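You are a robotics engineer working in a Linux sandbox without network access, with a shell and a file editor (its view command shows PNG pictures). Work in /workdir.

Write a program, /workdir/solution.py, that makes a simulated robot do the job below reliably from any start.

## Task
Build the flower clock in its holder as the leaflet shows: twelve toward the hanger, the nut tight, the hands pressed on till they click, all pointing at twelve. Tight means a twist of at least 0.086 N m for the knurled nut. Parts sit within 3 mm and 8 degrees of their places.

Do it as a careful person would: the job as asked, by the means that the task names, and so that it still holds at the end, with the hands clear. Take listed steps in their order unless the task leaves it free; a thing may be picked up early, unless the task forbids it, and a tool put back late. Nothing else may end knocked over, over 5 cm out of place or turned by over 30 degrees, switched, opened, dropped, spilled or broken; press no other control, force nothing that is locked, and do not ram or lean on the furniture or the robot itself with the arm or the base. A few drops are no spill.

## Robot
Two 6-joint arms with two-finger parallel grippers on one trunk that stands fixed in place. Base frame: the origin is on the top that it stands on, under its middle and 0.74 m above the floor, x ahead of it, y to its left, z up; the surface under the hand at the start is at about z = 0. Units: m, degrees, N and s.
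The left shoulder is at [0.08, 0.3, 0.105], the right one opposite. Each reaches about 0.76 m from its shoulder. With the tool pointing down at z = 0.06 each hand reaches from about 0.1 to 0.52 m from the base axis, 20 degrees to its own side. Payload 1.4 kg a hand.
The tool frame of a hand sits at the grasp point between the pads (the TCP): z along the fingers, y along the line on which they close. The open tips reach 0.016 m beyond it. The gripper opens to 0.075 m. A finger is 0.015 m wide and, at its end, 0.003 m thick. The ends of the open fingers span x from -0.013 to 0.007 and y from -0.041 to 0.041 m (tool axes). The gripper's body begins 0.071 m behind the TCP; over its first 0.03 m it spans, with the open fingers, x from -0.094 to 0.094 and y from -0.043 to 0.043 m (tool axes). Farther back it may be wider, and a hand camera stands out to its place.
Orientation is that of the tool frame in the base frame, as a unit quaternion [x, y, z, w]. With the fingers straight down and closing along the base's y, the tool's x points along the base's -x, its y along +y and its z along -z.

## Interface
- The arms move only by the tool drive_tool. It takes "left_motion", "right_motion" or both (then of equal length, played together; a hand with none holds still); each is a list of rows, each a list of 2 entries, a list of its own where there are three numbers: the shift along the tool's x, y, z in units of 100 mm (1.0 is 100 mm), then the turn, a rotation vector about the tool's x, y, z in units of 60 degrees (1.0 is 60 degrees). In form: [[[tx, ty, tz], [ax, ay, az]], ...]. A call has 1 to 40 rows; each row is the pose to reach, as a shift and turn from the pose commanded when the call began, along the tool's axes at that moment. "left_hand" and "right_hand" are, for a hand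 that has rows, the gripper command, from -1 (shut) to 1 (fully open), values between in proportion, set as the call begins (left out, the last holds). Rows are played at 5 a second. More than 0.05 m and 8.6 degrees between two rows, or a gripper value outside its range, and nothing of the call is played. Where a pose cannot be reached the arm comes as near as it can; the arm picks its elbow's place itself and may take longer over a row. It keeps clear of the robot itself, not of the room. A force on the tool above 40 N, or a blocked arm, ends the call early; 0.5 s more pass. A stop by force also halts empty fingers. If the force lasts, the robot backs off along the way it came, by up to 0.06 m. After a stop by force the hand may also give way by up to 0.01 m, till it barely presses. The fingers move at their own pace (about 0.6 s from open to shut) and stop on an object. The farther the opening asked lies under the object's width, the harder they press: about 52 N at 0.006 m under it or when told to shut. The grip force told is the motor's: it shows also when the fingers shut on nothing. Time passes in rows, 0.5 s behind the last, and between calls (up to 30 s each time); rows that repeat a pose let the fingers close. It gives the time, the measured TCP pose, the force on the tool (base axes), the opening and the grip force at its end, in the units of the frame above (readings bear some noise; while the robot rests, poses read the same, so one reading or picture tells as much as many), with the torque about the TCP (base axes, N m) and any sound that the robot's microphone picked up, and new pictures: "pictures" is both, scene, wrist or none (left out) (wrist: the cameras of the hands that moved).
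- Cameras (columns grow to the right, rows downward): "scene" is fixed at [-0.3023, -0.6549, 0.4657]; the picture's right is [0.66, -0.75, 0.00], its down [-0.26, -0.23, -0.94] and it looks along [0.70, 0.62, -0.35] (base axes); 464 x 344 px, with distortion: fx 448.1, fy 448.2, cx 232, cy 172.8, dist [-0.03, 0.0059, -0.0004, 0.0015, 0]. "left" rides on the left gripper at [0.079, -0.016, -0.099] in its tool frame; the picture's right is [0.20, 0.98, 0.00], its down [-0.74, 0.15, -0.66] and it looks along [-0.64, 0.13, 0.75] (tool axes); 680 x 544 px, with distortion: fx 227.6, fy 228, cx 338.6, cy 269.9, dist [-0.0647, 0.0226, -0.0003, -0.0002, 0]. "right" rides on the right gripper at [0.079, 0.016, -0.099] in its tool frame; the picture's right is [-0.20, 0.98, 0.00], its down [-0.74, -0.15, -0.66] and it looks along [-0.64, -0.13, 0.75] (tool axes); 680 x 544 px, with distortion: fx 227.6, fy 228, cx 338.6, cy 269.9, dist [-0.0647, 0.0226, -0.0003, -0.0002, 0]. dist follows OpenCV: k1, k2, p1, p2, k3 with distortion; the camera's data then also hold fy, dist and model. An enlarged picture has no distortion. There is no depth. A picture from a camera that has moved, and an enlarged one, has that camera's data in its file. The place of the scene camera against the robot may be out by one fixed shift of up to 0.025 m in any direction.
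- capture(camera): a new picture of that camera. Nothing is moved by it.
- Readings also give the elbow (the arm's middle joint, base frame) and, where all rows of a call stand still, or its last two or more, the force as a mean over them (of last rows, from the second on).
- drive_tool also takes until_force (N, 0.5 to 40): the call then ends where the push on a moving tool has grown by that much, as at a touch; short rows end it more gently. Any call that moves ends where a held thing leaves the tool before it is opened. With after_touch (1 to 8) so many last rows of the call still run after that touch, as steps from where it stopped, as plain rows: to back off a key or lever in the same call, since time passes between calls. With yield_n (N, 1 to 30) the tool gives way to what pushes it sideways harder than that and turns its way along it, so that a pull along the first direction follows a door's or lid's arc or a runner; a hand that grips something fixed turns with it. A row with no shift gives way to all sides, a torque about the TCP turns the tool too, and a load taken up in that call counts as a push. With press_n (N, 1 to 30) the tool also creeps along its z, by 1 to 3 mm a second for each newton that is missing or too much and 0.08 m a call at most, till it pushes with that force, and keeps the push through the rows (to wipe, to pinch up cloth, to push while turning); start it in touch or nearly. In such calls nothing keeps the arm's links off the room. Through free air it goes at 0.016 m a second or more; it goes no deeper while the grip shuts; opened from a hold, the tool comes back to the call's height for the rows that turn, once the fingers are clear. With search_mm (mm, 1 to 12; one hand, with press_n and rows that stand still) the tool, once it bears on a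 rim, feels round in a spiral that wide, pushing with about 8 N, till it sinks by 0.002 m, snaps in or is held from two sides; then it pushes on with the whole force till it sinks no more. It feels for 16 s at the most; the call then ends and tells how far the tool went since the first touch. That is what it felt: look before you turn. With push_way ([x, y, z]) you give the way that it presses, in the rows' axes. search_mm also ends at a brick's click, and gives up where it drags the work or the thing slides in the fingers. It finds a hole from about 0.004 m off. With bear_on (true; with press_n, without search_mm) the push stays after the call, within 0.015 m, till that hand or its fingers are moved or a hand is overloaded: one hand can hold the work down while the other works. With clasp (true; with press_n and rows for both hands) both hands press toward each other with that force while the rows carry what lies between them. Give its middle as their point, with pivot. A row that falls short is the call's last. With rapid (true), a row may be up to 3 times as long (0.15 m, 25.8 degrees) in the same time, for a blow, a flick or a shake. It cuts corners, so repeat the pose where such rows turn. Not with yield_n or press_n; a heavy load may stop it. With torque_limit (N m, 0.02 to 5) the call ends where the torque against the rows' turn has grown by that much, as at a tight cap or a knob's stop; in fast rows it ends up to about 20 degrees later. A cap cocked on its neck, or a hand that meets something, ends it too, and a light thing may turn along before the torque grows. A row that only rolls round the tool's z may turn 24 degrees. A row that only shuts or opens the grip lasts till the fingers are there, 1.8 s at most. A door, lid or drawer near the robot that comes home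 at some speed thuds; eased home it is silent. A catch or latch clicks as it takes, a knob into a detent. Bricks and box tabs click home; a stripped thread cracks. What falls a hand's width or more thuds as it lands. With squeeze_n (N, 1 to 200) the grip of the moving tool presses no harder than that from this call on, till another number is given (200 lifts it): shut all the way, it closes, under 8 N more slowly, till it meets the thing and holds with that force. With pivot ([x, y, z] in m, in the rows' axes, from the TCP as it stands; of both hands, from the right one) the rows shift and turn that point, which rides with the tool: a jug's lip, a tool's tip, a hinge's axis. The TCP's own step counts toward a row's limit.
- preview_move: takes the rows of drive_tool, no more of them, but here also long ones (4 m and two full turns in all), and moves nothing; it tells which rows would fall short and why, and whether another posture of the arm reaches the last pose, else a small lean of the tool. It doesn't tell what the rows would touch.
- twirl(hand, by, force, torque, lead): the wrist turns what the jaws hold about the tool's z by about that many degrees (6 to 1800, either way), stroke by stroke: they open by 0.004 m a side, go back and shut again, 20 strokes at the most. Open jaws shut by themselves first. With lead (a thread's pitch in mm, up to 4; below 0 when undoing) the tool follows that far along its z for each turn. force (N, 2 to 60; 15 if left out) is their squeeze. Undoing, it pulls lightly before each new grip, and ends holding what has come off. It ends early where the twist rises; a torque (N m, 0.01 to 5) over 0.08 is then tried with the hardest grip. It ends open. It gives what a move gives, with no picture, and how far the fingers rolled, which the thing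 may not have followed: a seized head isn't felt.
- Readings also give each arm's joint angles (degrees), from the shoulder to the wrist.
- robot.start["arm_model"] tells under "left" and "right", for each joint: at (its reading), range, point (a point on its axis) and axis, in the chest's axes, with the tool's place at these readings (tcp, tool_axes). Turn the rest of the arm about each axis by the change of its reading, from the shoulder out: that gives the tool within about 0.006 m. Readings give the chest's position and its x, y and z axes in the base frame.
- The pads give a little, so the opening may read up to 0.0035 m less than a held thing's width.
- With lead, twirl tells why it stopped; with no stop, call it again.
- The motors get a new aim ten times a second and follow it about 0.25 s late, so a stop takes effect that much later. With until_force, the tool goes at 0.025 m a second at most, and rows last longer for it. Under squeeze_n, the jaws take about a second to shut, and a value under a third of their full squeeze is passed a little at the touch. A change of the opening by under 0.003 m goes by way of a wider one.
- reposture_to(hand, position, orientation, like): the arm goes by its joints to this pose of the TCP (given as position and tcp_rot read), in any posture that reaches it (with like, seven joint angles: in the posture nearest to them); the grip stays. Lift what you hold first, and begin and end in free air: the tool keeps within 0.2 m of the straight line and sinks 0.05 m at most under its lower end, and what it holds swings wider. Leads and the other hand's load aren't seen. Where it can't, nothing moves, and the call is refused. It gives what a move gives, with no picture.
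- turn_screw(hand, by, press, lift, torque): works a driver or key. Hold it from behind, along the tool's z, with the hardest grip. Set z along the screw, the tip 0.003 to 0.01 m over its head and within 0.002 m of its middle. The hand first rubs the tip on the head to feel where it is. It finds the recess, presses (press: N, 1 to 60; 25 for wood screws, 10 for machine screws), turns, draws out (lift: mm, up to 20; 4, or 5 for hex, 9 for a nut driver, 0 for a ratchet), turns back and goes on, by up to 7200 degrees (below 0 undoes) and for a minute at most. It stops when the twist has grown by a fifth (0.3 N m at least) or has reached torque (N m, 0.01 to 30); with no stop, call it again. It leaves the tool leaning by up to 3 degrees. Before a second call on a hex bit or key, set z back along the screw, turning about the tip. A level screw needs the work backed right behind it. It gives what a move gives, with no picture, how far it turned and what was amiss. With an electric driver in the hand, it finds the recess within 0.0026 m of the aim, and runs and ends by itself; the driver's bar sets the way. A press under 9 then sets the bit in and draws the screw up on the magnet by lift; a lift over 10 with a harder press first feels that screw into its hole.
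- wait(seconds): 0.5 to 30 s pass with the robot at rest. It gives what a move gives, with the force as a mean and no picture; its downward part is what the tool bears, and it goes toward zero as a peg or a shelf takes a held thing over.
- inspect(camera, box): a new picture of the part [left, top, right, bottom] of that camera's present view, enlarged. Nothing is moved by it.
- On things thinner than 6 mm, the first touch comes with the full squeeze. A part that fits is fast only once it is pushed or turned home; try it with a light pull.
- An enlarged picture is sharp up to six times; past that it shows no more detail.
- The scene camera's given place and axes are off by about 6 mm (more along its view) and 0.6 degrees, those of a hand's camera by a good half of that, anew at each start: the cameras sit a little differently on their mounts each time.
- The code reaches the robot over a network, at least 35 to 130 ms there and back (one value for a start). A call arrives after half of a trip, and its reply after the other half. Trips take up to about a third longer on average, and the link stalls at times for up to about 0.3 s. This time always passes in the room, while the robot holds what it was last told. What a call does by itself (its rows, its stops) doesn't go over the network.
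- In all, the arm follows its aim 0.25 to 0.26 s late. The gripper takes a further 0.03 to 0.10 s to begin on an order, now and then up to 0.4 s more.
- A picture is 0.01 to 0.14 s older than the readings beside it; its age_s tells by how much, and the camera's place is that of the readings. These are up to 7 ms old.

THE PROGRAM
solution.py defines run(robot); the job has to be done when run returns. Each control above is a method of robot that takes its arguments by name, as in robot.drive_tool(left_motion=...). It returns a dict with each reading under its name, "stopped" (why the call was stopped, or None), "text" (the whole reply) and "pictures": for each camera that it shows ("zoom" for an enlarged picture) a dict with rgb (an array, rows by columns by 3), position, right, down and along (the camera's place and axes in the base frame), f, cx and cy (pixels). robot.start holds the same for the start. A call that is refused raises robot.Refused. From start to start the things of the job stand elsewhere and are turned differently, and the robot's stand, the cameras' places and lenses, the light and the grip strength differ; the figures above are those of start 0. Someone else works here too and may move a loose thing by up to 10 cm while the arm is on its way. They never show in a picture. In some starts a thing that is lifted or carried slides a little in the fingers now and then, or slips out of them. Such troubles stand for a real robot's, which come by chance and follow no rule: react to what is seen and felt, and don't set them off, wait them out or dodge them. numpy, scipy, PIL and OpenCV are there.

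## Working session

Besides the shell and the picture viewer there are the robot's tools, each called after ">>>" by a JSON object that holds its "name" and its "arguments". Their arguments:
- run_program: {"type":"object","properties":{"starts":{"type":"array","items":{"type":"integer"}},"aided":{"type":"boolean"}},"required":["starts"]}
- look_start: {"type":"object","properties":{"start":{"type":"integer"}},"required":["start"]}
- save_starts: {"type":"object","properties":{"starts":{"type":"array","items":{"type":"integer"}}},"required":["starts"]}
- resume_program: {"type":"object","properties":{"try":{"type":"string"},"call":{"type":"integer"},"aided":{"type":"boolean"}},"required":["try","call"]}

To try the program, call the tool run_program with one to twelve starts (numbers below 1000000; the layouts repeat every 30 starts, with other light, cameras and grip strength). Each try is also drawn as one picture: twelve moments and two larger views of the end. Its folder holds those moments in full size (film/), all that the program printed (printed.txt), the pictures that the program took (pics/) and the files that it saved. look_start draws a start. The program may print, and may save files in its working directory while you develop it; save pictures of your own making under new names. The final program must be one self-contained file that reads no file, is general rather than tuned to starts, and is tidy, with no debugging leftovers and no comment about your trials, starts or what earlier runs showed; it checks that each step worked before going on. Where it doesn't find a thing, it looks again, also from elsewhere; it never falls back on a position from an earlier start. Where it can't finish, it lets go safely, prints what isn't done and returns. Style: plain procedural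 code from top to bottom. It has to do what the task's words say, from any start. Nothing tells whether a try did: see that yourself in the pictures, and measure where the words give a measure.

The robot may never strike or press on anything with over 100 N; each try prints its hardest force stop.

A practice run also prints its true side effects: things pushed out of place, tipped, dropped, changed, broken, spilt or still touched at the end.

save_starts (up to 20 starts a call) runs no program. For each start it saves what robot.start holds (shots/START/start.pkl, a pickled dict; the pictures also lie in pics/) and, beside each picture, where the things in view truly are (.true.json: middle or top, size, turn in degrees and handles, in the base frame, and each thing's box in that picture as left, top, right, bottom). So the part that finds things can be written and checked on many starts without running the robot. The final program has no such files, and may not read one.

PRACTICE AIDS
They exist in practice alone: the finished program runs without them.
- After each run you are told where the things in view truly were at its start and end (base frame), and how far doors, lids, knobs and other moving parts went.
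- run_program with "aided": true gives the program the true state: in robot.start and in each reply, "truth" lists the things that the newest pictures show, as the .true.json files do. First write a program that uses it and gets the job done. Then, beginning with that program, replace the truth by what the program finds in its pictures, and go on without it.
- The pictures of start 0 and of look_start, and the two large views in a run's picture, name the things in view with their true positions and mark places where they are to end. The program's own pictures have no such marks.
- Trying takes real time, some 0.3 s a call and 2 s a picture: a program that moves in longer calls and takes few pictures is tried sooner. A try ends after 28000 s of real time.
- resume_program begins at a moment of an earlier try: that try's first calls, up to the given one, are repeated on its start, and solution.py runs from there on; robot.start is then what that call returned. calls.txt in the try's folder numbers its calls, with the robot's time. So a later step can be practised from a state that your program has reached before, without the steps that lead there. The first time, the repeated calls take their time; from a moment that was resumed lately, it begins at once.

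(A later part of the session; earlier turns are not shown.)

```bash
cd /workdir; cat src/c_vision.py
```

```text
# ---------------------------------------------------------------- pictures

def call(control, **arguments):
    reply = getattr(W["robot"], control)(**arguments)
    if "left_position" in reply:
        W["read"] = reply
    for sound in re.findall(r"snap|pop", " ".join(re.findall(r"^heard.*", reply["text"], re.M))):
        W["clicked"] = sound == "snap"
    return reply


def nominal_mount(hand):
    """The hand camera in the tool's frame, as built."""
    s = SIDE[hand]
    along = np.array([-0.6432, 0.1328 * s, 0.7541])
    along /= np.linalg.norm(along)
    right = np.array([0.2025 * s, 0.9793, 0])
    right -= along * (right @ along)
    right /= np.linalg.norm(right)
    return pose((0.079, -0.0163 * s, -0.0987), np.c_[right, np.cross(along, right), along])


def camera_pose(hand):
    return tool_pose(hand) @ W["mount"][hand]


def project(lens, P):
    """Pixels of points that are given in the camera's frame."""
    z = np.maximum(P[..., 2], 1e-3)
    x, y = P[..., 0] / z, P[..., 1] / z
    if "dist" in lens:
        k1, k2, p1, p2 = lens["dist"][:4]
        r2 = np.minimum(x * x + y * y, 5)
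        k = 1 + k1 * r2 + k2 * r2 * r2
        x, y = x * k + 2 * p1 * x * y + p2 * (r2 + 2 * x * x), y * k + p1 * (r2 + 2 * y * y) + 2 * p2 * x * y
    return np.stack([lens["cx"] + lens["f"] * x, lens["cy"] + lens.get("fy", lens["f"]) * y], -1)


def prepared(hand, picture):
    picture = dict(picture, hand=hand, zoom=picture["f"] / W["lens"][hand]["f"])
    picture["image"] = cv2.GaussianBlur(picture["rgb"].astype(np.float32), (0, 0), 0.7)
    return picture


def wide_picture(hand):
    fade(hand, 0.02)
    return prepared(hand, call("capture", camera=hand)["pictures"][hand])


def close_picture(hand, point, span):
    """An enlarged picture that is about span metres wide at a point."""
    fade(hand, 0.02)
    lens = W["lens"][hand]
    P = apply(inv(camera_pose(hand)), point)
    size = np.array(lens["rgb"].shape[1::-1])
    half = np.clip(span * lens["f"] / max(P[2], 0.02), 114, 500) / 2 * np.array([1, 0.8])
    middle = np.clip(project(lens, P), half, size - half - 1)
    box = [int(v) for v in (*(middle - half), *(middle + half))]
    return prepared(hand, call("inspect", camera=hand, box=box)["pictures"]["zoom"])


def blueness(rgb):
    return 300 * (rgb[..., 2] - rgb[..., 0]) / (rgb.sum(-1) + 20)


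def sample(image, pixels):
    flat = pixels.reshape(-1, pixels.shape[-2], 2).astype(np.float32)
    values = np.concatenate([cv2.remap(image, part, None, cv2.INTER_LINEAR, borderMode=cv2.BORDER_REPLICATE)
                             for part in np.array_split(flat, len(flat) // 30000 + 1)])
    return values.reshape(pixels.shape[:-1] + image.shape[2:])


def in_frame(picture, pixels, margin=4):
    height, width = picture["rgb"].shape[:2]
    u, v = pixels[..., 0], pixels[..., 1]
    return (u > margin) & (u < width - margin) & (v > margin) & (v < height - margin)


def crosses(solid, eye, points, margin):
    """Which of the rays from the points to the eye run through a convex solid."""
    depth = points @ solid[:, :3].T + solid[:, 3] - margin
    rate = eye @ solid[:, :3].T + solid[:, 3] - margin - depth
    t = -depth / np.where(np.abs(rate) < 1e-12, 1e-12, rate)
    return np.where(rate < 0, t, 0).max(1).clip(0) < np.where(rate >= 0, t, 1).min(1).clip(None, 1)


def behind(pieces, eye, points):
    """Which points are hidden from the eye by solids, each given with its pose and a margin."""
    out = np.zeros(len(points), bool)
    for T, solid, grown in pieces:
        back = inv(T)
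        out |= crosses(solid, apply(back, eye), apply(back, points), grown)
    return out


def behind_things(eye, points, own=None):
    return behind([(thing_pose(name), solid, -0.4 * MM if name == own else 0.3 * MM)
                   for name in W["things"] for solid in SOLIDS[name]], eye, points)


def hidden(hand, points, own=None, eye=None):
    """Which points are hidden from a hand's camera by the arms or by the things known.

    With eye, the camera is taken to be there, clear of its own gripper.
    """
    sides = list(SIDE) if eye is None else [OTHER[hand]]
    eye = camera_pose(hand)[:3, 3] if eye is None else eye
    pieces = []
    for side in sides:
        T, grown = tool_pose(side), 0.7 * MM if side == hand else 2 * MM
        pieces += [(T, solid, grown) for solid in ([PALM_SOLID] if side == hand else PALM_SOLIDS)]
        pieces += [(T @ pose((0, s * opening(side) / 2, 0)), solid, grown) for s in (1, -1) for solid in FINGER_SOLIDS[s]]
    out = behind(pieces, eye, points) | behind_things(eye, points, own)
    rays = points - eye
    for ball in np.vstack(link_balls(OTHER[hand], read_joints(OTHER[hand]))):
        nearest = rays * np.clip(rays @ (ball[:3] - eye) / (rays * rays).sum(1), 0, 1)[:, None]
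        out |= np.linalg.norm(eye + nearest - ball[:3], axis=1) < ball[3]
    return out


# ---------------------------------------------------------------- matching outlines

def outline_pixels(picture, T, edges):
    """Pixels and outward normals of an outline, and how far each point moves along its normal as T varies."""
    points = edges[:, :3]
    pixels = project(picture, apply(T, points))
    along = project(picture, apply(T, points + 1e-5 * edges[:, 3:6])) - pixels
    normals = np.c_[-along[:, 1], along[:, 0]] / (np.linalg.norm(along, axis=1, keepdims=True) + 1e-12)
    slide = np.stack([((project(picture, apply(T, points + 1e-5 * e)) - pixels) * normals).sum(1) / 1e-5 for e in np.eye(3)], 1)
    return pixels, normals, np.hstack([slide, np.cross(points, slide)])


def contrast(inner, outer, inside):
    """How much two colours look like the two sides of an edge."""
    scale = 130 / (np.maximum(inner, outer).mean(-1) + 40)
    return np.select([inside == ANY, inside == WHITER],
                     [np.linalg.norm(inner - outer, axis=-1) * scale, 1.7 * (inner.min(-1) - outer.min(-1)) * scale],
                     inside * (blueness(inner) - blueness(outer)))


def nearest_edges(picture, pixels, normals, inside, reach):
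    """For each point, how far along its normal the best edge within reach lies, and its strength."""
    steps = np.arange(-np.ceil(reach.max()) - 1.5, np.ceil(reach.max()) + 1.6, 0.5)
    line_up = pixels[:, None] + steps[:, None] * normals[:, None]
    across = np.c_[normals[:, 1], -normals[:, 0]][:, None]
    colours = sum(sample(picture["image"], line_up + k * across) for k in (-1.2, 0, 1.2)) / 3
    strength = contrast(colours[:, :-4], colours[:, 4:], inside[:, None])
    sharp = np.linalg.norm(colours[:, :-4] - colours[:, 4:], axis=-1)
    steps, rows = steps[2:-2], np.arange(len(pixels))
    peaks = (strength >= np.roll(strength, 1, 1)) & (strength >= np.roll(strength, -1, 1))
    peaks[:, [0, -1]] = False
    ratio = steps / reach[:, None]
    worth = np.where(peaks & (np.abs(ratio) <= 1), np.sqrt(strength.clip(0)) * np.exp(-0.7 * ratio ** 2), 0)
    best = worth.argmax(1)
    found = np.where(worth[rows, best] > 0, strength[rows, best], 0)
    best = np.where(np.abs(np.arange(len(steps)) - best[:, None]) <= 2, sharp, 0).argmax(1).clip(1, len(steps) - 2)
    a, b, c = (sharp[rows, best + k] for k in (-1, 0, 1))
    return steps[best] + 0.25 * np.clip((a - c) / np.minimum(a - 2 * b + c, -1e-6), -2, 2), found


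def best_shift(picture, T, edges, C):
    """Slides an outline over the picture as far as its uncertainty allows; gives the likeliest change of pose."""
    pixels, normals, _ = outline_pixels(picture, T, edges)
    middle = edges[:, :3].mean(0)
    G = np.stack([(project(picture, apply(T @ to_pose(1e-5 * e), middle)) - project(picture, apply(T, middle))) / 1e-5
                  for e in np.eye(6)], 1)
    S = G @ C @ G.T + 0.3 * np.eye(2)
    reach = np.minimum(3.5 * np.sqrt(np.diag(S)), 150)
    step = max(1.0, reach.max() / 22)
    grid = np.stack(np.meshgrid(*[np.arange(-np.ceil(r / step), np.ceil(r / step) + 1) * step for r in reach]), -1).reshape(-1, 2)
    image = picture["image"] if step < 1.5 else cv2.GaussianBlur(picture["image"], (0, 0), step / 2)
    at, gap = pixels + grid[:, None], max(1.5, step) * normals
    across = np.c_[gap[:, 1], -gap[:, 0]]
    score = contrast(sample(image, at - gap), sample(image, at + gap), edges[:, 6])
    score -= contrast(sample(image, at - across), sample(image, at + across), ANY) * (edges[:, 6] == ANY)
    score = np.tanh(score / 20).mean(1) - 0.006 * ((grid @ np.linalg.inv(S)) * grid).sum(1)
    return C @ G.T @ np.linalg.solve(S, grid[score.argmax()])


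def match(picture, T, C, edges_at, noise):
    """Fits an outline's pose near T, whose covariance is C.

    Gives the change of pose, the information gained, the outline's points and which of them were found.
    """
    scale, edges = picture["zoom"] ** 0.6, edges_at(T)
    nothing = np.zeros(6), np.zeros((6, 6)), np.zeros((1, 3)), np.zeros(1, bool)
    if len(edges) < 10:
        return nothing
    change = best_shift(picture, T, edges, C)
    prior = np.linalg.inv(C + 1e-14 * np.eye(6))
    J = outline_pixels(picture, T, edges)[2]
    wide = np.percentile(np.sqrt(((J @ C) * J).sum(1)), 80)
    for k, reach in enumerate(np.geomspace(np.clip(wide, 2.5 * scale, 16), 1.3 * scale, 7 if wide > 4 * scale else 4)):
        if k in (0, 2):
            edges = edges_at(T @ to_pose(change))
            if len(edges) < 10:
                return nothing
        pixels, normals, J = outline_pixels(picture, T @ to_pose(change), edges)
        offset, strength = nearest_edges(picture, pixels, normals, edges[:, 6], np.full(len(edges), reach))
        trust = np.clip((strength - 3) / 10, 0, 1) / (noise * scale) ** 2
        step = np.zeros(6)
        for _ in range(5):
            miss = offset - J @ step
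            weight = trust / (1 + (miss / (0.45 * reach)) ** 2) ** 2
            information = J.T @ (J * weight[:, None])
            step = np.linalg.solve(information + prior, J.T @ (weight * offset) - prior @ change)
        change = to_vector(to_pose(change) @ to_pose(step))
    ahead = 1.5 * np.c_[normals[:, 1], -normals[:, 0]]
    at = (pixels + offset[:, None] * normals)[None]
    lengthwise = contrast(sample(picture["image"], at - ahead), sample(picture["image"], at + ahead), ANY)[0]
    found = (np.abs(offset - J @ step) < 0.7 * scale) & (strength > np.maximum(5, 1.1 * lengthwise))
    return change, information, edges[:, :3], found


def visible_outline(picture, name, T):
    """The part of a thing's outline that shows in a picture when the thing is at T in the camera's frame."""
    edges = outline(name, inv(T)[:3, 3])
    if is_on(name, picture["hand"]):
        edges[edges[:, 6] == WHITER, 6] = ANY
    P = apply(T, edges[:, :3])
    edges = edges[in_frame(picture, project(picture, P), 6) & (P[:, 2] > 0.03) & (np.hypot(P[:, 0], P[:, 1]) < 1.7 * P[:, 2])]
    return edges[~hidden(picture["hand"], apply(thing_pose(name), edges[:, :3]), name)]


def shown(hand, name):
    """The share of a thing's outline that nothing should hide from a hand's camera."""
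    T = thing_pose(name)
    return 1 - hidden(hand, apply(T, outline(name, apply(inv(T), camera_pose(hand)[:3, 3]))[:, :3]), name).mean()


def sighting(picture, name):
    """Which points of a thing's outline are found near where it is expected, and what the filter can learn from them.

    Tells also which of the points belong to a pointer.
    """
    hand = picture["hand"]
    T, H = relative(hand, name)
    C = H @ W["P"] @ H.T
    change, information, points, found = match(picture, inv(W["mount"][hand]) @ T, C,
                                               lambda at: visible_outline(picture, name, at), 0.8)
    surprise = change @ np.linalg.solve(C + 1e-14 * np.eye(6), change)
    on_pointer = points[:, 0] > (RADIUS[name] + MM if name in POINTER else np.inf)
    return found & (surprise < 50), on_pointer, (H, change, information)


def leeway(name):
    """How far a part may have shifted unnoticed."""
    on = W["things"][name]["on"]
    if on in SIDE:
        return spread(2.5, 2.5, 8, 8)
    return {"movement": spread(0.5, 3, 5, 8), None: spread(3, 0.5, 2, 8)}.get(on, spread(2, 1, 5, 8))


def try_guess(pictures, name, looseness, turn, least):
    """Fits a thing, loosened and turned, to pictures; tells which points were found: of all, and of its pointer."""
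    if turn:
        displace(name, pose(R=rz(turn)))
    if looseness:
        doubt(name, looseness * leeway(name))
    found, pointed = [], []
    for picture in pictures:
        hits, on_pointer, lesson = sighting(picture, name)
        found.append(hits)
        pointed.append(hits[on_pointer])
        if hits.mean() >= least:
            learn(*lesson)
    return np.concatenate(found), np.concatenate(pointed)


def see(picture, name, least=0.5, shifted=False, also=()):
    """Looks for a thing where it is expected or, if it may have shifted, around there; tells whether it was found.

    Further pictures have to agree on the same pose.  A clock hand is taken to have turned only where
    more of its pointer shows that way; W["pointer seen"] tells whether that showed at all.
    """
    guesses = [(0, 0)] + [(0.35, 0), (1, 0)] * shifted
    guesses += [(0.35, s * turn) for turn in range(7, 181, 7) for s in (1, -1)] * (shifted and name in POINTER)
    before = after = belief()
    best, share, most, seen = -np.inf, 0, 5, False
    for looseness, turn in guesses:
        if share > 0.85 and (seen or name not in POINTER) or seen and abs(turn) > 21:
            break
        go_back_to(before)
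        found, pointed = try_guess((picture, *also), name, looseness, turn, least)
        most = most if turn else max(most, pointed.sum())
        evidence = found.sum() - 0.7 * (~found).sum() - 4 * (turn != 0)
        if evidence > best + 0.13 * len(found) and (not turn or pointed.sum() > most + 4):
            best, share, after = evidence, found.mean(), belief()
            seen = share >= least and pointed.sum() > max(7, 0.45 * len(pointed))
    go_back_to(after if share >= least else before)
    W["pointer seen"] = seen
    return share >= least


def read_dial(picture):
    """Turns the dial, as it is known, to where its marks show; tells whether the yellow twelve was among them."""
    angles = np.arange(360)
    points = apply(thing_pose(DIAL), np.stack([ring_points(r, HEIGHT[DIAL], 360) for r in np.linspace(0.046, 0.054, 7)]))
    pixels = project(picture, apply(inv(camera_pose(picture["hand"])), points))
    showing = (in_frame(picture, pixels) & ~hidden(picture["hand"], points.reshape(-1, 3), DIAL).reshape(7, -1)).all(0)
    if showing.sum() < 90:
        return False
    colours = sample(picture["image"], pixels)
    light = colours.mean(-1)
    light = np.clip((light - np.median(light[:, showing])) / 60, 0, 1) * showing
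    yellow = np.clip(colours[..., :2].min(-1) - 1.25 * colours[..., 2] - 15, 0, None).mean(0) * showing
    apart = np.abs(wrap(angles[:, None] - angles - 0.5))
    spots = (apart < 2) @ light[2:5].mean(0) - ((apart > 3) & (apart < 7)) @ light.mean(0)
    dots = sum(np.roll(spots, -30 * hour) for hour in range(12) if hour % 3)
    twelve = (apart < 10) @ yellow + 0.1 * np.clip(10 - apart, 0, None) @ yellow
    found = twelve.max() > 40
    near = apart[twelve.argmax()] < 14 if found else apart[0] < 40
    turn = wrap(np.where(near, dots, -99).argmax())
    if abs(turn) > 1 and (found or dots[turn] > 4):
        displace(DIAL, pose(R=rz(turn)))
        doubt(DIAL, spread(0.2, 0, 0.3, 1))
    return found


def find_mount(hand, picture):
    """Corrects the camera's place on the gripper by the outline of the open fingers."""
    edges, C = finger_outline(hand, FULL_OPENING), W["mount_doubt"][hand]
    for depth in (0,) if W["mounted"][hand] else (0, -6, 6, -12, 12):
        T = pose((0, 0, depth * MM)) @ inv(W["mount"][hand])
        change, information, _, found = match(picture, T, C, lambda at: edges, 0.6)
        if found.mean() > 0.85:
            W["mount"][hand] = inv(T @ to_pose(change))
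            W["mount_doubt"][hand] = np.linalg.inv(np.linalg.inv(C) + information)
            W["mounted"][hand] = True
            return


def start_cameras():
    W["lens"] = {hand: W["robot"].start["pictures"][hand] for hand in SIDE}
    W["mount"] = {hand: nominal_mount(hand) for hand in SIDE}
    W["mounted"] = {hand: False for hand in SIDE}
    W["mount_doubt"] = {}
    sigma = np.r_[2.5 * MM, 2.5 * MM, 4.5 * MM, [0.25 * DEG] * 3]
    for hand, T in W["mount"].items():
        A = np.stack([to_vector(T @ to_pose(1e-5 * e) @ inv(T)) / 1e-5 for e in np.eye(6)], 1)
        W["mount_doubt"][hand] = A @ np.diag(sigma ** 2) @ A.T


# ---------------------------------------------------------------- finding the boards and the holder

SEARCH_BAND = {"dial board": (0.12, 0.64), "holder": (-0.2, 0.3), "hands board": (-0.52, 0.04)}  # along y


def frame_points(half_x, half_y, z, n):
    return slab_outline((half_x, half_y, z), z, (0, 0, 1), n)[:, :3]


def fixture_pattern(name):
    """Points about a fixture, each with whether it is painted (1) or bare wood (-1)."""
    if name == "holder":
        rings = [(frame_points(0.054, 0.054, PLATE[2], 6), 1), (frame_points(0.08, 0.08, 0, 6), -0.7),
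                 (frame_points(0.018, 0.018, CASE[2], 3), 1), (frame_points(0.038, 0.038, 0.036, 4), -1)]
    else:
        rings = [(frame_points(BOARD[0] - 0.014, BOARD[1] - 0.014, BOARD[2], 8), 1),
                 (frame_points(0.05, 0.06, BOARD[2], 3), 1), (frame_points(BOARD[0] + 0.014, BOARD[1] + 0.014, 0, 8), -1)]
    return np.vstack([p for p, _ in rings]), np.concatenate([np.full(len(p), float(v)) for p, v in rings])


def gripper_mask(picture):
    """True where the picture shows the hand's own gripper."""
    hand = picture["hand"]
    mask = np.zeros(picture["rgb"].shape[:2], np.uint8)
    pieces = [c * [1, s, 1] + [0, s * opening(hand) / 2, 0] for c in FINGER_PIECES for s in (1, -1)]
    pieces.append(box_corners((-0.085, -0.055, -0.13), (0.008, 0.055, -0.058)))
    lens = {key: picture[key] for key in ("f", "cx", "cy")}
    for corners in pieces:
        P = apply(inv(W["mount"][hand]), corners)
        cv2.fillConvexPoly(mask, cv2.convexHull(project(lens, P).astype(np.int32)), 1)
    return cv2.dilate(mask, np.ones((7, 7), np.uint8)) > 0


def paint_map(picture):
    """1 where the picture is bluer than the table's wood, -1 on wood, 0 where the gripper is."""
    blue = cv2.GaussianBlur(blueness(picture["image"]), (0, 0), 1.5)
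    free = ~gripper_mask(picture)
    wood = np.percentile(blue[:len(blue) // 2][free[:len(blue) // 2]], 25)
    return (np.clip((blue - wood - 42) / 15, -1, 1) * free).astype(np.float32)


def fixture_guesses(picture, name):
    """The likeliest places of a fixture in a wide picture, best first."""
    points, kinds = fixture_pattern(name)
    paint, back = paint_map(picture), inv(camera_pose(picture["hand"]))
    places = np.array([[x, y, 0] for x in np.arange(0.16, 0.52, 0.01) for y in np.arange(*SEARCH_BAND[name], 0.01)])
    guesses = []
    for yaw in np.arange(-16, 17, 8) if name == "holder" else np.arange(-48, 49, 6):
        P = apply(back, places[:, None] + points @ rz(yaw).T)
        pixels = project(picture, P)
        score = (sample(paint, pixels) * (in_frame(picture, pixels) & (P[..., 2] > 0.03))) @ kinds / np.abs(kinds).sum()
        guesses += [(score[i], pose(places[i], rz(yaw))) for i in np.argsort(-score)[:8]]
    kept = []
    for score, T in sorted(guesses, key=lambda g: -g[0]):
        if score > 0.3 and all(np.linalg.norm(T[:3, 3] - K[:3, 3]) > 0.025 for K in kept):
            kept.append(T)
    return kept[:3]


def peg_pose(name):
    return pose(np.array(PARTS[name][5]) * MM)


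def find_fixture(picture, name):
    """Searches a wide picture for a fixture, and expects what belongs on it to be there."""
    before = belief()
    for T in fixture_guesses(picture, name):
        suppose(name, None, T, spread(10, 0.05, 0.02, 4))
        if name == "holder" and "movement" not in W["things"]:
            suppose("movement", name, np.eye(4), spread(0.4, 0.15, 0.1, 0.7))
        for part in PARTS:
            if PARTS[part][4] == name and name not in before[2]:
                suppose(part, name, peg_pose(part), spread(0.7, 0.1, 0.3, 1.5))
        if see(picture, name, 0.6):
            return True
        go_back_to(before)
    return False


# ---------------------------------------------------------------- finding loose parts

def ground(points):
    """The height of what a part would lie on at these places."""
    height = np.zeros(points.shape[:-1])
    for name, size in (("dial board", BOARD), ("hands board", BOARD), ("holder", PLATE), ("holder", BLOCK), ("movement", CASE)):
        if name in W["things"]:
            height[(np.abs(apply(inv(thing_pose(name)), points)[..., :2]) < size[:2]).all(-1)] = size[2]
    for name in (SPACER, DIAL):
        if is_on(name, "movement"):
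            middle = thing_pose(name)[:3, 3]
            height[np.linalg.norm((points - middle)[..., :2], axis=-1) < RADIUS[name]] = middle[2] + HEIGHT[name]
    return height


def leaflet_gap(points):
    """About how far points stay from the leaflet, which leans back behind the holder."""
    x, y = thing_pose("holder")[:2, 3] if "holder" in W["things"] else (0.3, 0.05)
    ahead = (x + 0.135 + 0.42 * points[..., 2] - points[..., 0]) * 0.92
    return np.maximum.reduce([ahead, np.abs(points[..., 1] - y) - 0.34, points[..., 2] - 0.27])


def shape_guesses(picture, name, middle, reach, cell, height=None):
    """Poses near a place at which the picture, as seen from straight above, has edges like a part's; best first."""
    steps = np.arange(-reach, reach, cell)
    places = np.stack(np.meshgrid(middle[0] + steps, middle[1] + steps, 0), -1)[:, :, 0]
    places[..., 2] = ground(places) if height is None else height
    P = apply(inv(camera_pose(picture["hand"])), places + [0, 0, POINTER_TOP if name in POINTER else HEIGHT[name]])
    pixels = project(picture, P)
    showing = in_frame(picture, pixels) & (np.hypot(P[..., 0], P[..., 1]) < 1.7 * P[..., 2]) & (leaflet_gap(places) > -0.015)
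    showing &= sample(gripper_mask(picture).astype(np.float32), pixels) == 0
    view = cv2.GaussianBlur(np.log(sample(picture["image"], pixels) + 30), (0, 0), 0.8)
    down, across = np.gradient(view, axis=(0, 1))
    slope = across + 1j * down
    grain = (slope ** 2).sum(-1) / ((np.abs(slope) ** 2).sum(-1) + 0.05 ** 2) * showing
    edges = outline(name, np.array([1e-3, 0, 1]))
    half = int(np.hypot(edges[:, 0], edges[:, 1]).max() / cell) + 2
    scores, yaws = [], [0] if is_round(name) or name == DIAL else np.arange(0, 360, 6)
    for yaw in yaws:
        column, row = ((edges[:, :3] @ rz(yaw).T)[:, :2] / cell + half).round().astype(int).T
        kernel = np.zeros((2 * half + 1, 2 * half + 1), complex)
        np.add.at(kernel, (row, column), -((edges[:, 3:6] @ rz(yaw).T) @ [1, 1j, 0]) ** 2 / len(edges))
        scores.append(sum(cv2.filter2D(part(grain).astype(np.float32), -1, part(kernel), borderType=cv2.BORDER_CONSTANT)
                          for part in (np.real, np.imag)))
    score, turn = np.max(scores, 0) * showing, np.argmax(scores, 0)
    peaks = np.argwhere((score > 0.2) & (score == cv2.dilate(score, np.ones((15, 15), np.uint8))))
    return [pose(places[i, j], rz(yaws[turn[i, j]])) for i, j in sorted(peaks, key=lambda peak: -score[tuple(peak)])[:12]]


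def explained(hand, name, T):
    """Whether what shows at a guessed pose is something else that is known."""
    pegs = [apply(thing_pose(row[4]), peg_pose(part)[:3, 3] * [1, 1, z]) for part, row in PARTS.items()
            if row[4] in W["things"] for z in (0.4, 1)]
    eye = camera_pose(hand)[:3, 3]
    ray = (T[:3, 3] - eye) / np.linalg.norm(T[:3, 3] - eye)
    return (min(np.linalg.norm(np.cross(p - eye, ray)) for p in [*pegs, seat_pose(NUT)[:3, 3]]) < 6 * MM
            or hidden(hand, apply(T, SURFACE[name] + [0, 0, 2 * MM])).mean() > 0.45)


def find_near(hand, name, place, on=None):
    """Looks closely for a part that lies about at a place, loose or with its hole over a pin of another thing."""
    size = np.ptp(SURFACE[name], axis=0).max()
    picture = close_picture(hand, place, size + 0.08)
    for T in shape_guesses(picture, name, place, size + 0.015, 0.6 * MM, place[2] if on else None)[:2]:
        if not on or np.linalg.norm(T[:3, 3] - place) < 5 * MM:
            suppose(name, on, inv(frame(on)) @ T, spread(2, 1.5, 4, 0.1 if is_round(name) else 4))
            if name == DIAL and see(picture, name):
                read_dial(picture)
            if shown(hand, name) > 0.6 and see(picture, name, 0.7):
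                return True
            del W["things"][name]
    return False


def find_loose(picture, name):
    """Searches a wide picture for a part that lies about."""
    hand = picture["hand"]
    guesses = [T for T in shape_guesses(picture, name, camera_pose(hand)[:2, 3], 0.36, 1.4 * MM) if not explained(hand, name, T)]
    return any(find_near(hand, name, T[:3, 3]) for T in guesses[:3])


def in_view(picture, point):
    P = apply(inv(camera_pose(picture["hand"])), point)
    return 0.05 < P[2] and np.linalg.norm(P) < 0.35 and in_frame(picture, project(picture, P), 20)
```

```bash
cd /workdir; cat src/d_motion.py
```

```text
# ---------------------------------------------------------------- moving the arms

SHOULDER = 1
SHOULDER_STIFFNESS = 1.4  # N m for a degree
SMALLEST_STEP = np.array([0.1, 0.2, 0.2, 0.12, 0.1, 0.15])  # what a sticking joint can be moved by


def start_arms():
    W["command"] = {hand: read_joints(hand) for hand in SIDE}
    W["drag"] = {hand: np.array([0.4, 1.0, 0.55, 0.7, 0.7, 0.85]) for hand in SIDE}


def grip_command(width):
    return float(np.clip(2 * width / FULL_OPENING - 1, -1, 1))


def as_rows(hand, path):
    """The robot's rows for joint angles; a turn counts on past 180 degrees."""
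    back, rows, turn = inv(forward(hand, W["command"][hand])), [], np.zeros(3)
    for q in path:
        step = to_vector(back @ forward(hand, q))
        other_way = step[3:] * (1 - 2 * np.pi / max(np.linalg.norm(step[3:]), 1e-9))
        turn = min(step[3:], other_way, key=lambda t: np.linalg.norm(t - turn))
        rows.append([(step[:3] * 10).tolist(), (turn / DEG / 60).tolist()])
    return {hand + "_motion": rows}


def held_by(hand):
    return next((name for name, thing in W["things"].items() if thing["on"] == hand), None)


def open_for(name):
    return 0.02 if name == DIAL else 2 * RADIUS[name] + 0.014


def holds(hand, name):
    """Whether the fingers stand as far apart as the part is wide."""
    return abs(opening(hand) - (0 if name == DIAL else 2 * RADIUS[name] - MM)) < 3.5 * MM


def lose(name, why, hand=None):
    """Gives up what was thought of a part's place, and opens the hand that should have held it."""
    W["last place"][name] = thing_pose(name)[:3, 3]
    del W["things"][name]
    if hand:
        set_opening(hand, open_for(name))
    raise Mishap(f"the {name} {why}")


def play(hand, path, width=None, **options):
    """Commands joint angles row by row; gives why the robot stopped early, or None."""
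    if width is not None:
        options[hand + "_hand"] = grip_command(width)
    for first in range(0, len(path), 40):
        piece = path[first:first + 40]
        reply = call("drive_tool", **as_rows(hand, piece), **options)
        W["command"][hand] = np.array(piece[-1], float)
        stopped = reply["stopped"] or ("out of reach" if "out of reach" in reply["text"] else None)
        if stopped or "press_n" in options:
            regain(hand)
        load = held_by(hand)
        if load and (not holds(hand, load) or "left the tool" in str(stopped)):
            lose(load, "slipped out of the fingers", hand)
        if stopped:
            return stopped
    return None


def allowed(hand, corners, objection="fall short"):
    """Whether the robot itself sees nothing against a way."""
    rows = in_rows(hand, corners, 0.04, 10)
    rows = [rows[i] for i in np.unique(np.linspace(0, len(rows) - 1, 40).round().astype(int))]
    try:
        return objection not in call("preview_move", **as_rows(hand, rows))["text"]
    except W["robot"].Refused:
        return False


def in_rows(hand, corners, step=0.03, turn=7.0):
    """Rows along straight lines in joint space, from the present command through the corners."""
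    rows, q = [], W["command"][hand]
    for corner in corners:
        corner = np.clip(corner, LOW + 0.3, HIGH - 0.3)
        poses = [forward(hand, q + (corner - q) * t) for t in np.linspace(0, 1, 7)]
        hops = np.array([to_vector(inv(a) @ b) for a, b in zip(poses, poses[1:])])
        n = 6 * max(np.linalg.norm(hops[:, :3], axis=1).max() / step, np.linalg.norm(hops[:, 3:], axis=1).max() / DEG / turn)
        n = int(np.ceil(max(n, np.abs(corner - q).max() / 10, 1)))
        rows += [q + (corner - q) * (k + 1) / n for k in range(n)]
        q = corner
    return rows


def stand(hand, rows=1, **options):
    return play(hand, [W["command"][hand]] * rows, **options)


def set_opening(hand, width, squeeze=200):
    stand(hand, 4 if squeeze == 200 else 7, width=width, squeeze_n=squeeze)


def regain(hand):
    """Sets the robot's command to where the arm is, so that both it and this program know it."""
    q = np.clip(read_joints(hand), LOW + 0.5, HIGH - 0.5)
    T = forward(hand, q)
    try:
        call("reposture_to", hand=hand, position=T[:3, 3].tolist(),
             orientation=Rotation.from_matrix(T[:3, :3]).as_quat().tolist(), like=np.insert(q, 2, 0).tolist())
    except W["robot"].Refused:
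        if np.abs(W["command"][hand] - q).max() < 3:
            return
    W["command"][hand] = q


def glide(hand, corners, step=0.01, turn=None, **options):
    """Moves through joint readings, each joint's command running ahead by as much as its friction holds it back."""
    q, drag = read_joints(hand), W["drag"][hand]
    path = []
    for corner in corners:
        way = corner - q
        lead = np.where(np.abs(way) > SMALLEST_STEP, np.sign(way) * drag, 0)
        path += [q + lead] * (not path) + [corner + lead]
        q = corner
    start = in_rows(hand, path[:1])
    before, W["command"][hand] = W["command"][hand], start[-1]
    rows = start + in_rows(hand, path[1:], step, turn or min(7.0, 400 * step))
    W["command"][hand] = before
    stopped = play(hand, rows + rows[-1:], **options)
    lag = (W["command"][hand] - read_joints(hand)) * np.sign(way)
    if not stopped:
        drag += 0.25 * np.where(np.abs(way) > 1, np.clip(lag, 0.2, 1.6) - drag, 0)
    return stopped


def needed_joints(hand, T):
    q = joints_for(hand, T)
    if joint_room(q) < -3:
        raise Unfinished(f"the {hand} arm can't reach where it has to go")
    return np.clip(q, LOW + 1, HIGH - 1)


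def move(hand, T, step=0.008, **options):
    """A straight move of the tool to a true pose."""
    here = tool_pose(hand)
    way = to_vector(inv(here) @ T)
    n = int(max(np.linalg.norm(way[:3]) / 0.025, np.linalg.norm(way[3:]) / DEG / 12)) + 1
    corners = [joints_for(hand, here @ to_pose(way * (k + 1) / n)) for k in range(n - 1)]
    return glide(hand, [q for q in corners if joint_room(q) > 0] + [needed_joints(hand, T)], step, **options)


def point_jacobian(hand, q, point):
    """How a point on the tool shifts, and the tool turns, for one degree of each joint."""
    T = forward(hand, q)
    columns = []
    for e in np.eye(6):
        moved = forward(hand, q + 0.01 * e)
        columns.append(np.r_[apply(moved, point) - apply(T, point), to_vector(moved @ inv(T))[3:]] / 0.01)
    return np.stack(columns, 1)


def fine_joints(hand, point):
    """The three joints that place a point best: the shoulder and the wrist while the tool points down."""
    if tool_pose(hand)[2, 2] < -0.5:
        return [SHOULDER, 3, 4]
    J = point_jacobian(hand, read_joints(hand), point)[:3]
    return max(([0, 2, 3], [0, 2, 4], [0, 3, 4], [2, 3, 4]), key=lambda joints: np.linalg.svd(J[:, joints])[1][-1])


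def trim(hand, point, goal, across=0.3 * MM, up=1.0 * MM, tries=14):
    """Brings a point of the tool to a goal with a few joints, while friction holds the others still.

    The shoulder sticks hardest, so its smallest steps are made with short pulses.
    """
    joints, drag = fine_joints(hand, point), W["drag"][hand]
    pulse = 1.8 * drag[SHOULDER]
    for attempt in range(tries + 1):
        q = read_joints(hand)
        miss = goal - apply(tool_pose(hand, q), point)
        level, centred = abs(miss[2]) < up, np.hypot(miss[0], miss[1]) < across
        if level and centred or attempt == tries or np.linalg.norm(miss) > 0.025:
            return level and centred
        J = point_jacobian(hand, q, point)[:3]
        used = [j for j in joints if j != SHOULDER or not level]
        rows = slice(0, len(used))
        way = np.zeros(6)
        way[used] = np.linalg.lstsq(J[rows][:, used], miss[rows], rcond=None)[0]
        way = np.clip(way, -3, 3)
        moving = np.abs(way) * np.linalg.norm(J, axis=0) > 0.5 * across
        ahead = (W["command"][hand] - q) * np.sign(way)
        lead = np.maximum(0.75 * drag + 0.9 * np.abs(way), np.minimum(ahead, 2 * drag) + 0.6 * np.abs(way) + 0.02)
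        command = q + np.where(moving, np.sign(way) * lead, 0)
        if moving[SHOULDER] and abs(way[SHOULDER]) < 0.6:
            command[SHOULDER] = q[SHOULDER]
            kick = command + np.eye(6)[SHOULDER] * np.sign(way[SHOULDER]) * (pulse + 1.2 * abs(way[SHOULDER]))
            play(hand, np.clip([kick, command], LOW + 0.3, HIGH - 0.3))
            gone = (read_joints(hand) - q)[SHOULDER] / way[SHOULDER]
            pulse = np.clip(pulse + (0.17 if gone < 0.3 else -0.2 if gone > 1.5 else 0), 1, 3.2)
        else:
            play(hand, in_rows(hand, [command]))


def ease(hand):
    """Takes the strain off the joints without moving them."""
    play(hand, in_rows(hand, [read_joints(hand)]))


def sink(hand, point, height, push=3.0):
    """Lowers a point of the tool to a height with the shoulder alone; False if it is held up before that."""
    drag, command = W["drag"][hand][SHOULDER], read_joints(hand)
    for _ in range(12):
        q = read_joints(hand)
        rate = -point_jacobian(hand, q, point)[2, SHOULDER]
        left = (apply(tool_pose(hand, q), point)[2] - height) / rate
        if left * rate < 0.4 * MM:
            return True
        ahead = W["command"][hand][SHOULDER] - q[SHOULDER]
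        most = drag + 0.3 + push * rate / DEG / SHOULDER_STIFFNESS
        if ahead > most - 0.05:
            return False
        command[SHOULDER] = q[SHOULDER] + min(max(ahead, 0.8 * drag) + max(0.7 * left, 0.15), most)
        if play(hand, in_rows(hand, [command], 0.006)):
            return False
    return False


def wiggle(hand, point, size):
    """Leads a point of the tool round a widening spiral, while the shoulder keeps its push."""
    q = read_joints(hand)
    joints = [j for j in fine_joints(hand, point) if j != SHOULDER]
    steps = np.linalg.inv(point_jacobian(hand, q, point)[:len(joints), joints])[:, :2]
    q[SHOULDER] = W["command"][hand][SHOULDER]
    rows = np.tile(q, (25, 1))
    for k, a in enumerate(np.arange(24) * 45 + 20):
        out, onward = (steps @ rz(a)[:2, :2]).T
        rows[k, joints] += size * (k + 1) / 24 * out + 0.85 * W["drag"][hand][joints] * np.sign(onward)
    play(hand, np.clip(rows, LOW + 0.3, HIGH - 0.3))


def swung_up(hand, q, rise):
    """Joint readings at which the shoulder alone has raised the tool."""
    return q + np.eye(6)[SHOULDER] * rise / point_jacobian(hand, q, np.zeros(3))[2, SHOULDER]


def over(hand, T, rise):
    """Joint readings straight above a pose, or else where the shoulder swings the tool up from it."""
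    q = joints_for(hand, lifted(T, rise))
    return q if joint_room(q) > 1 else swung_up(hand, needed_joints(hand, T), rise)


def lift(hand, rise, step=0.008):
    if joint_room(joints_for(hand, lifted(tool_pose(hand), rise))) > 1:
        move(hand, lifted(tool_pose(hand), rise), step)
    else:
        glide(hand, [swung_up(hand, read_joints(hand), rise)], step)
```

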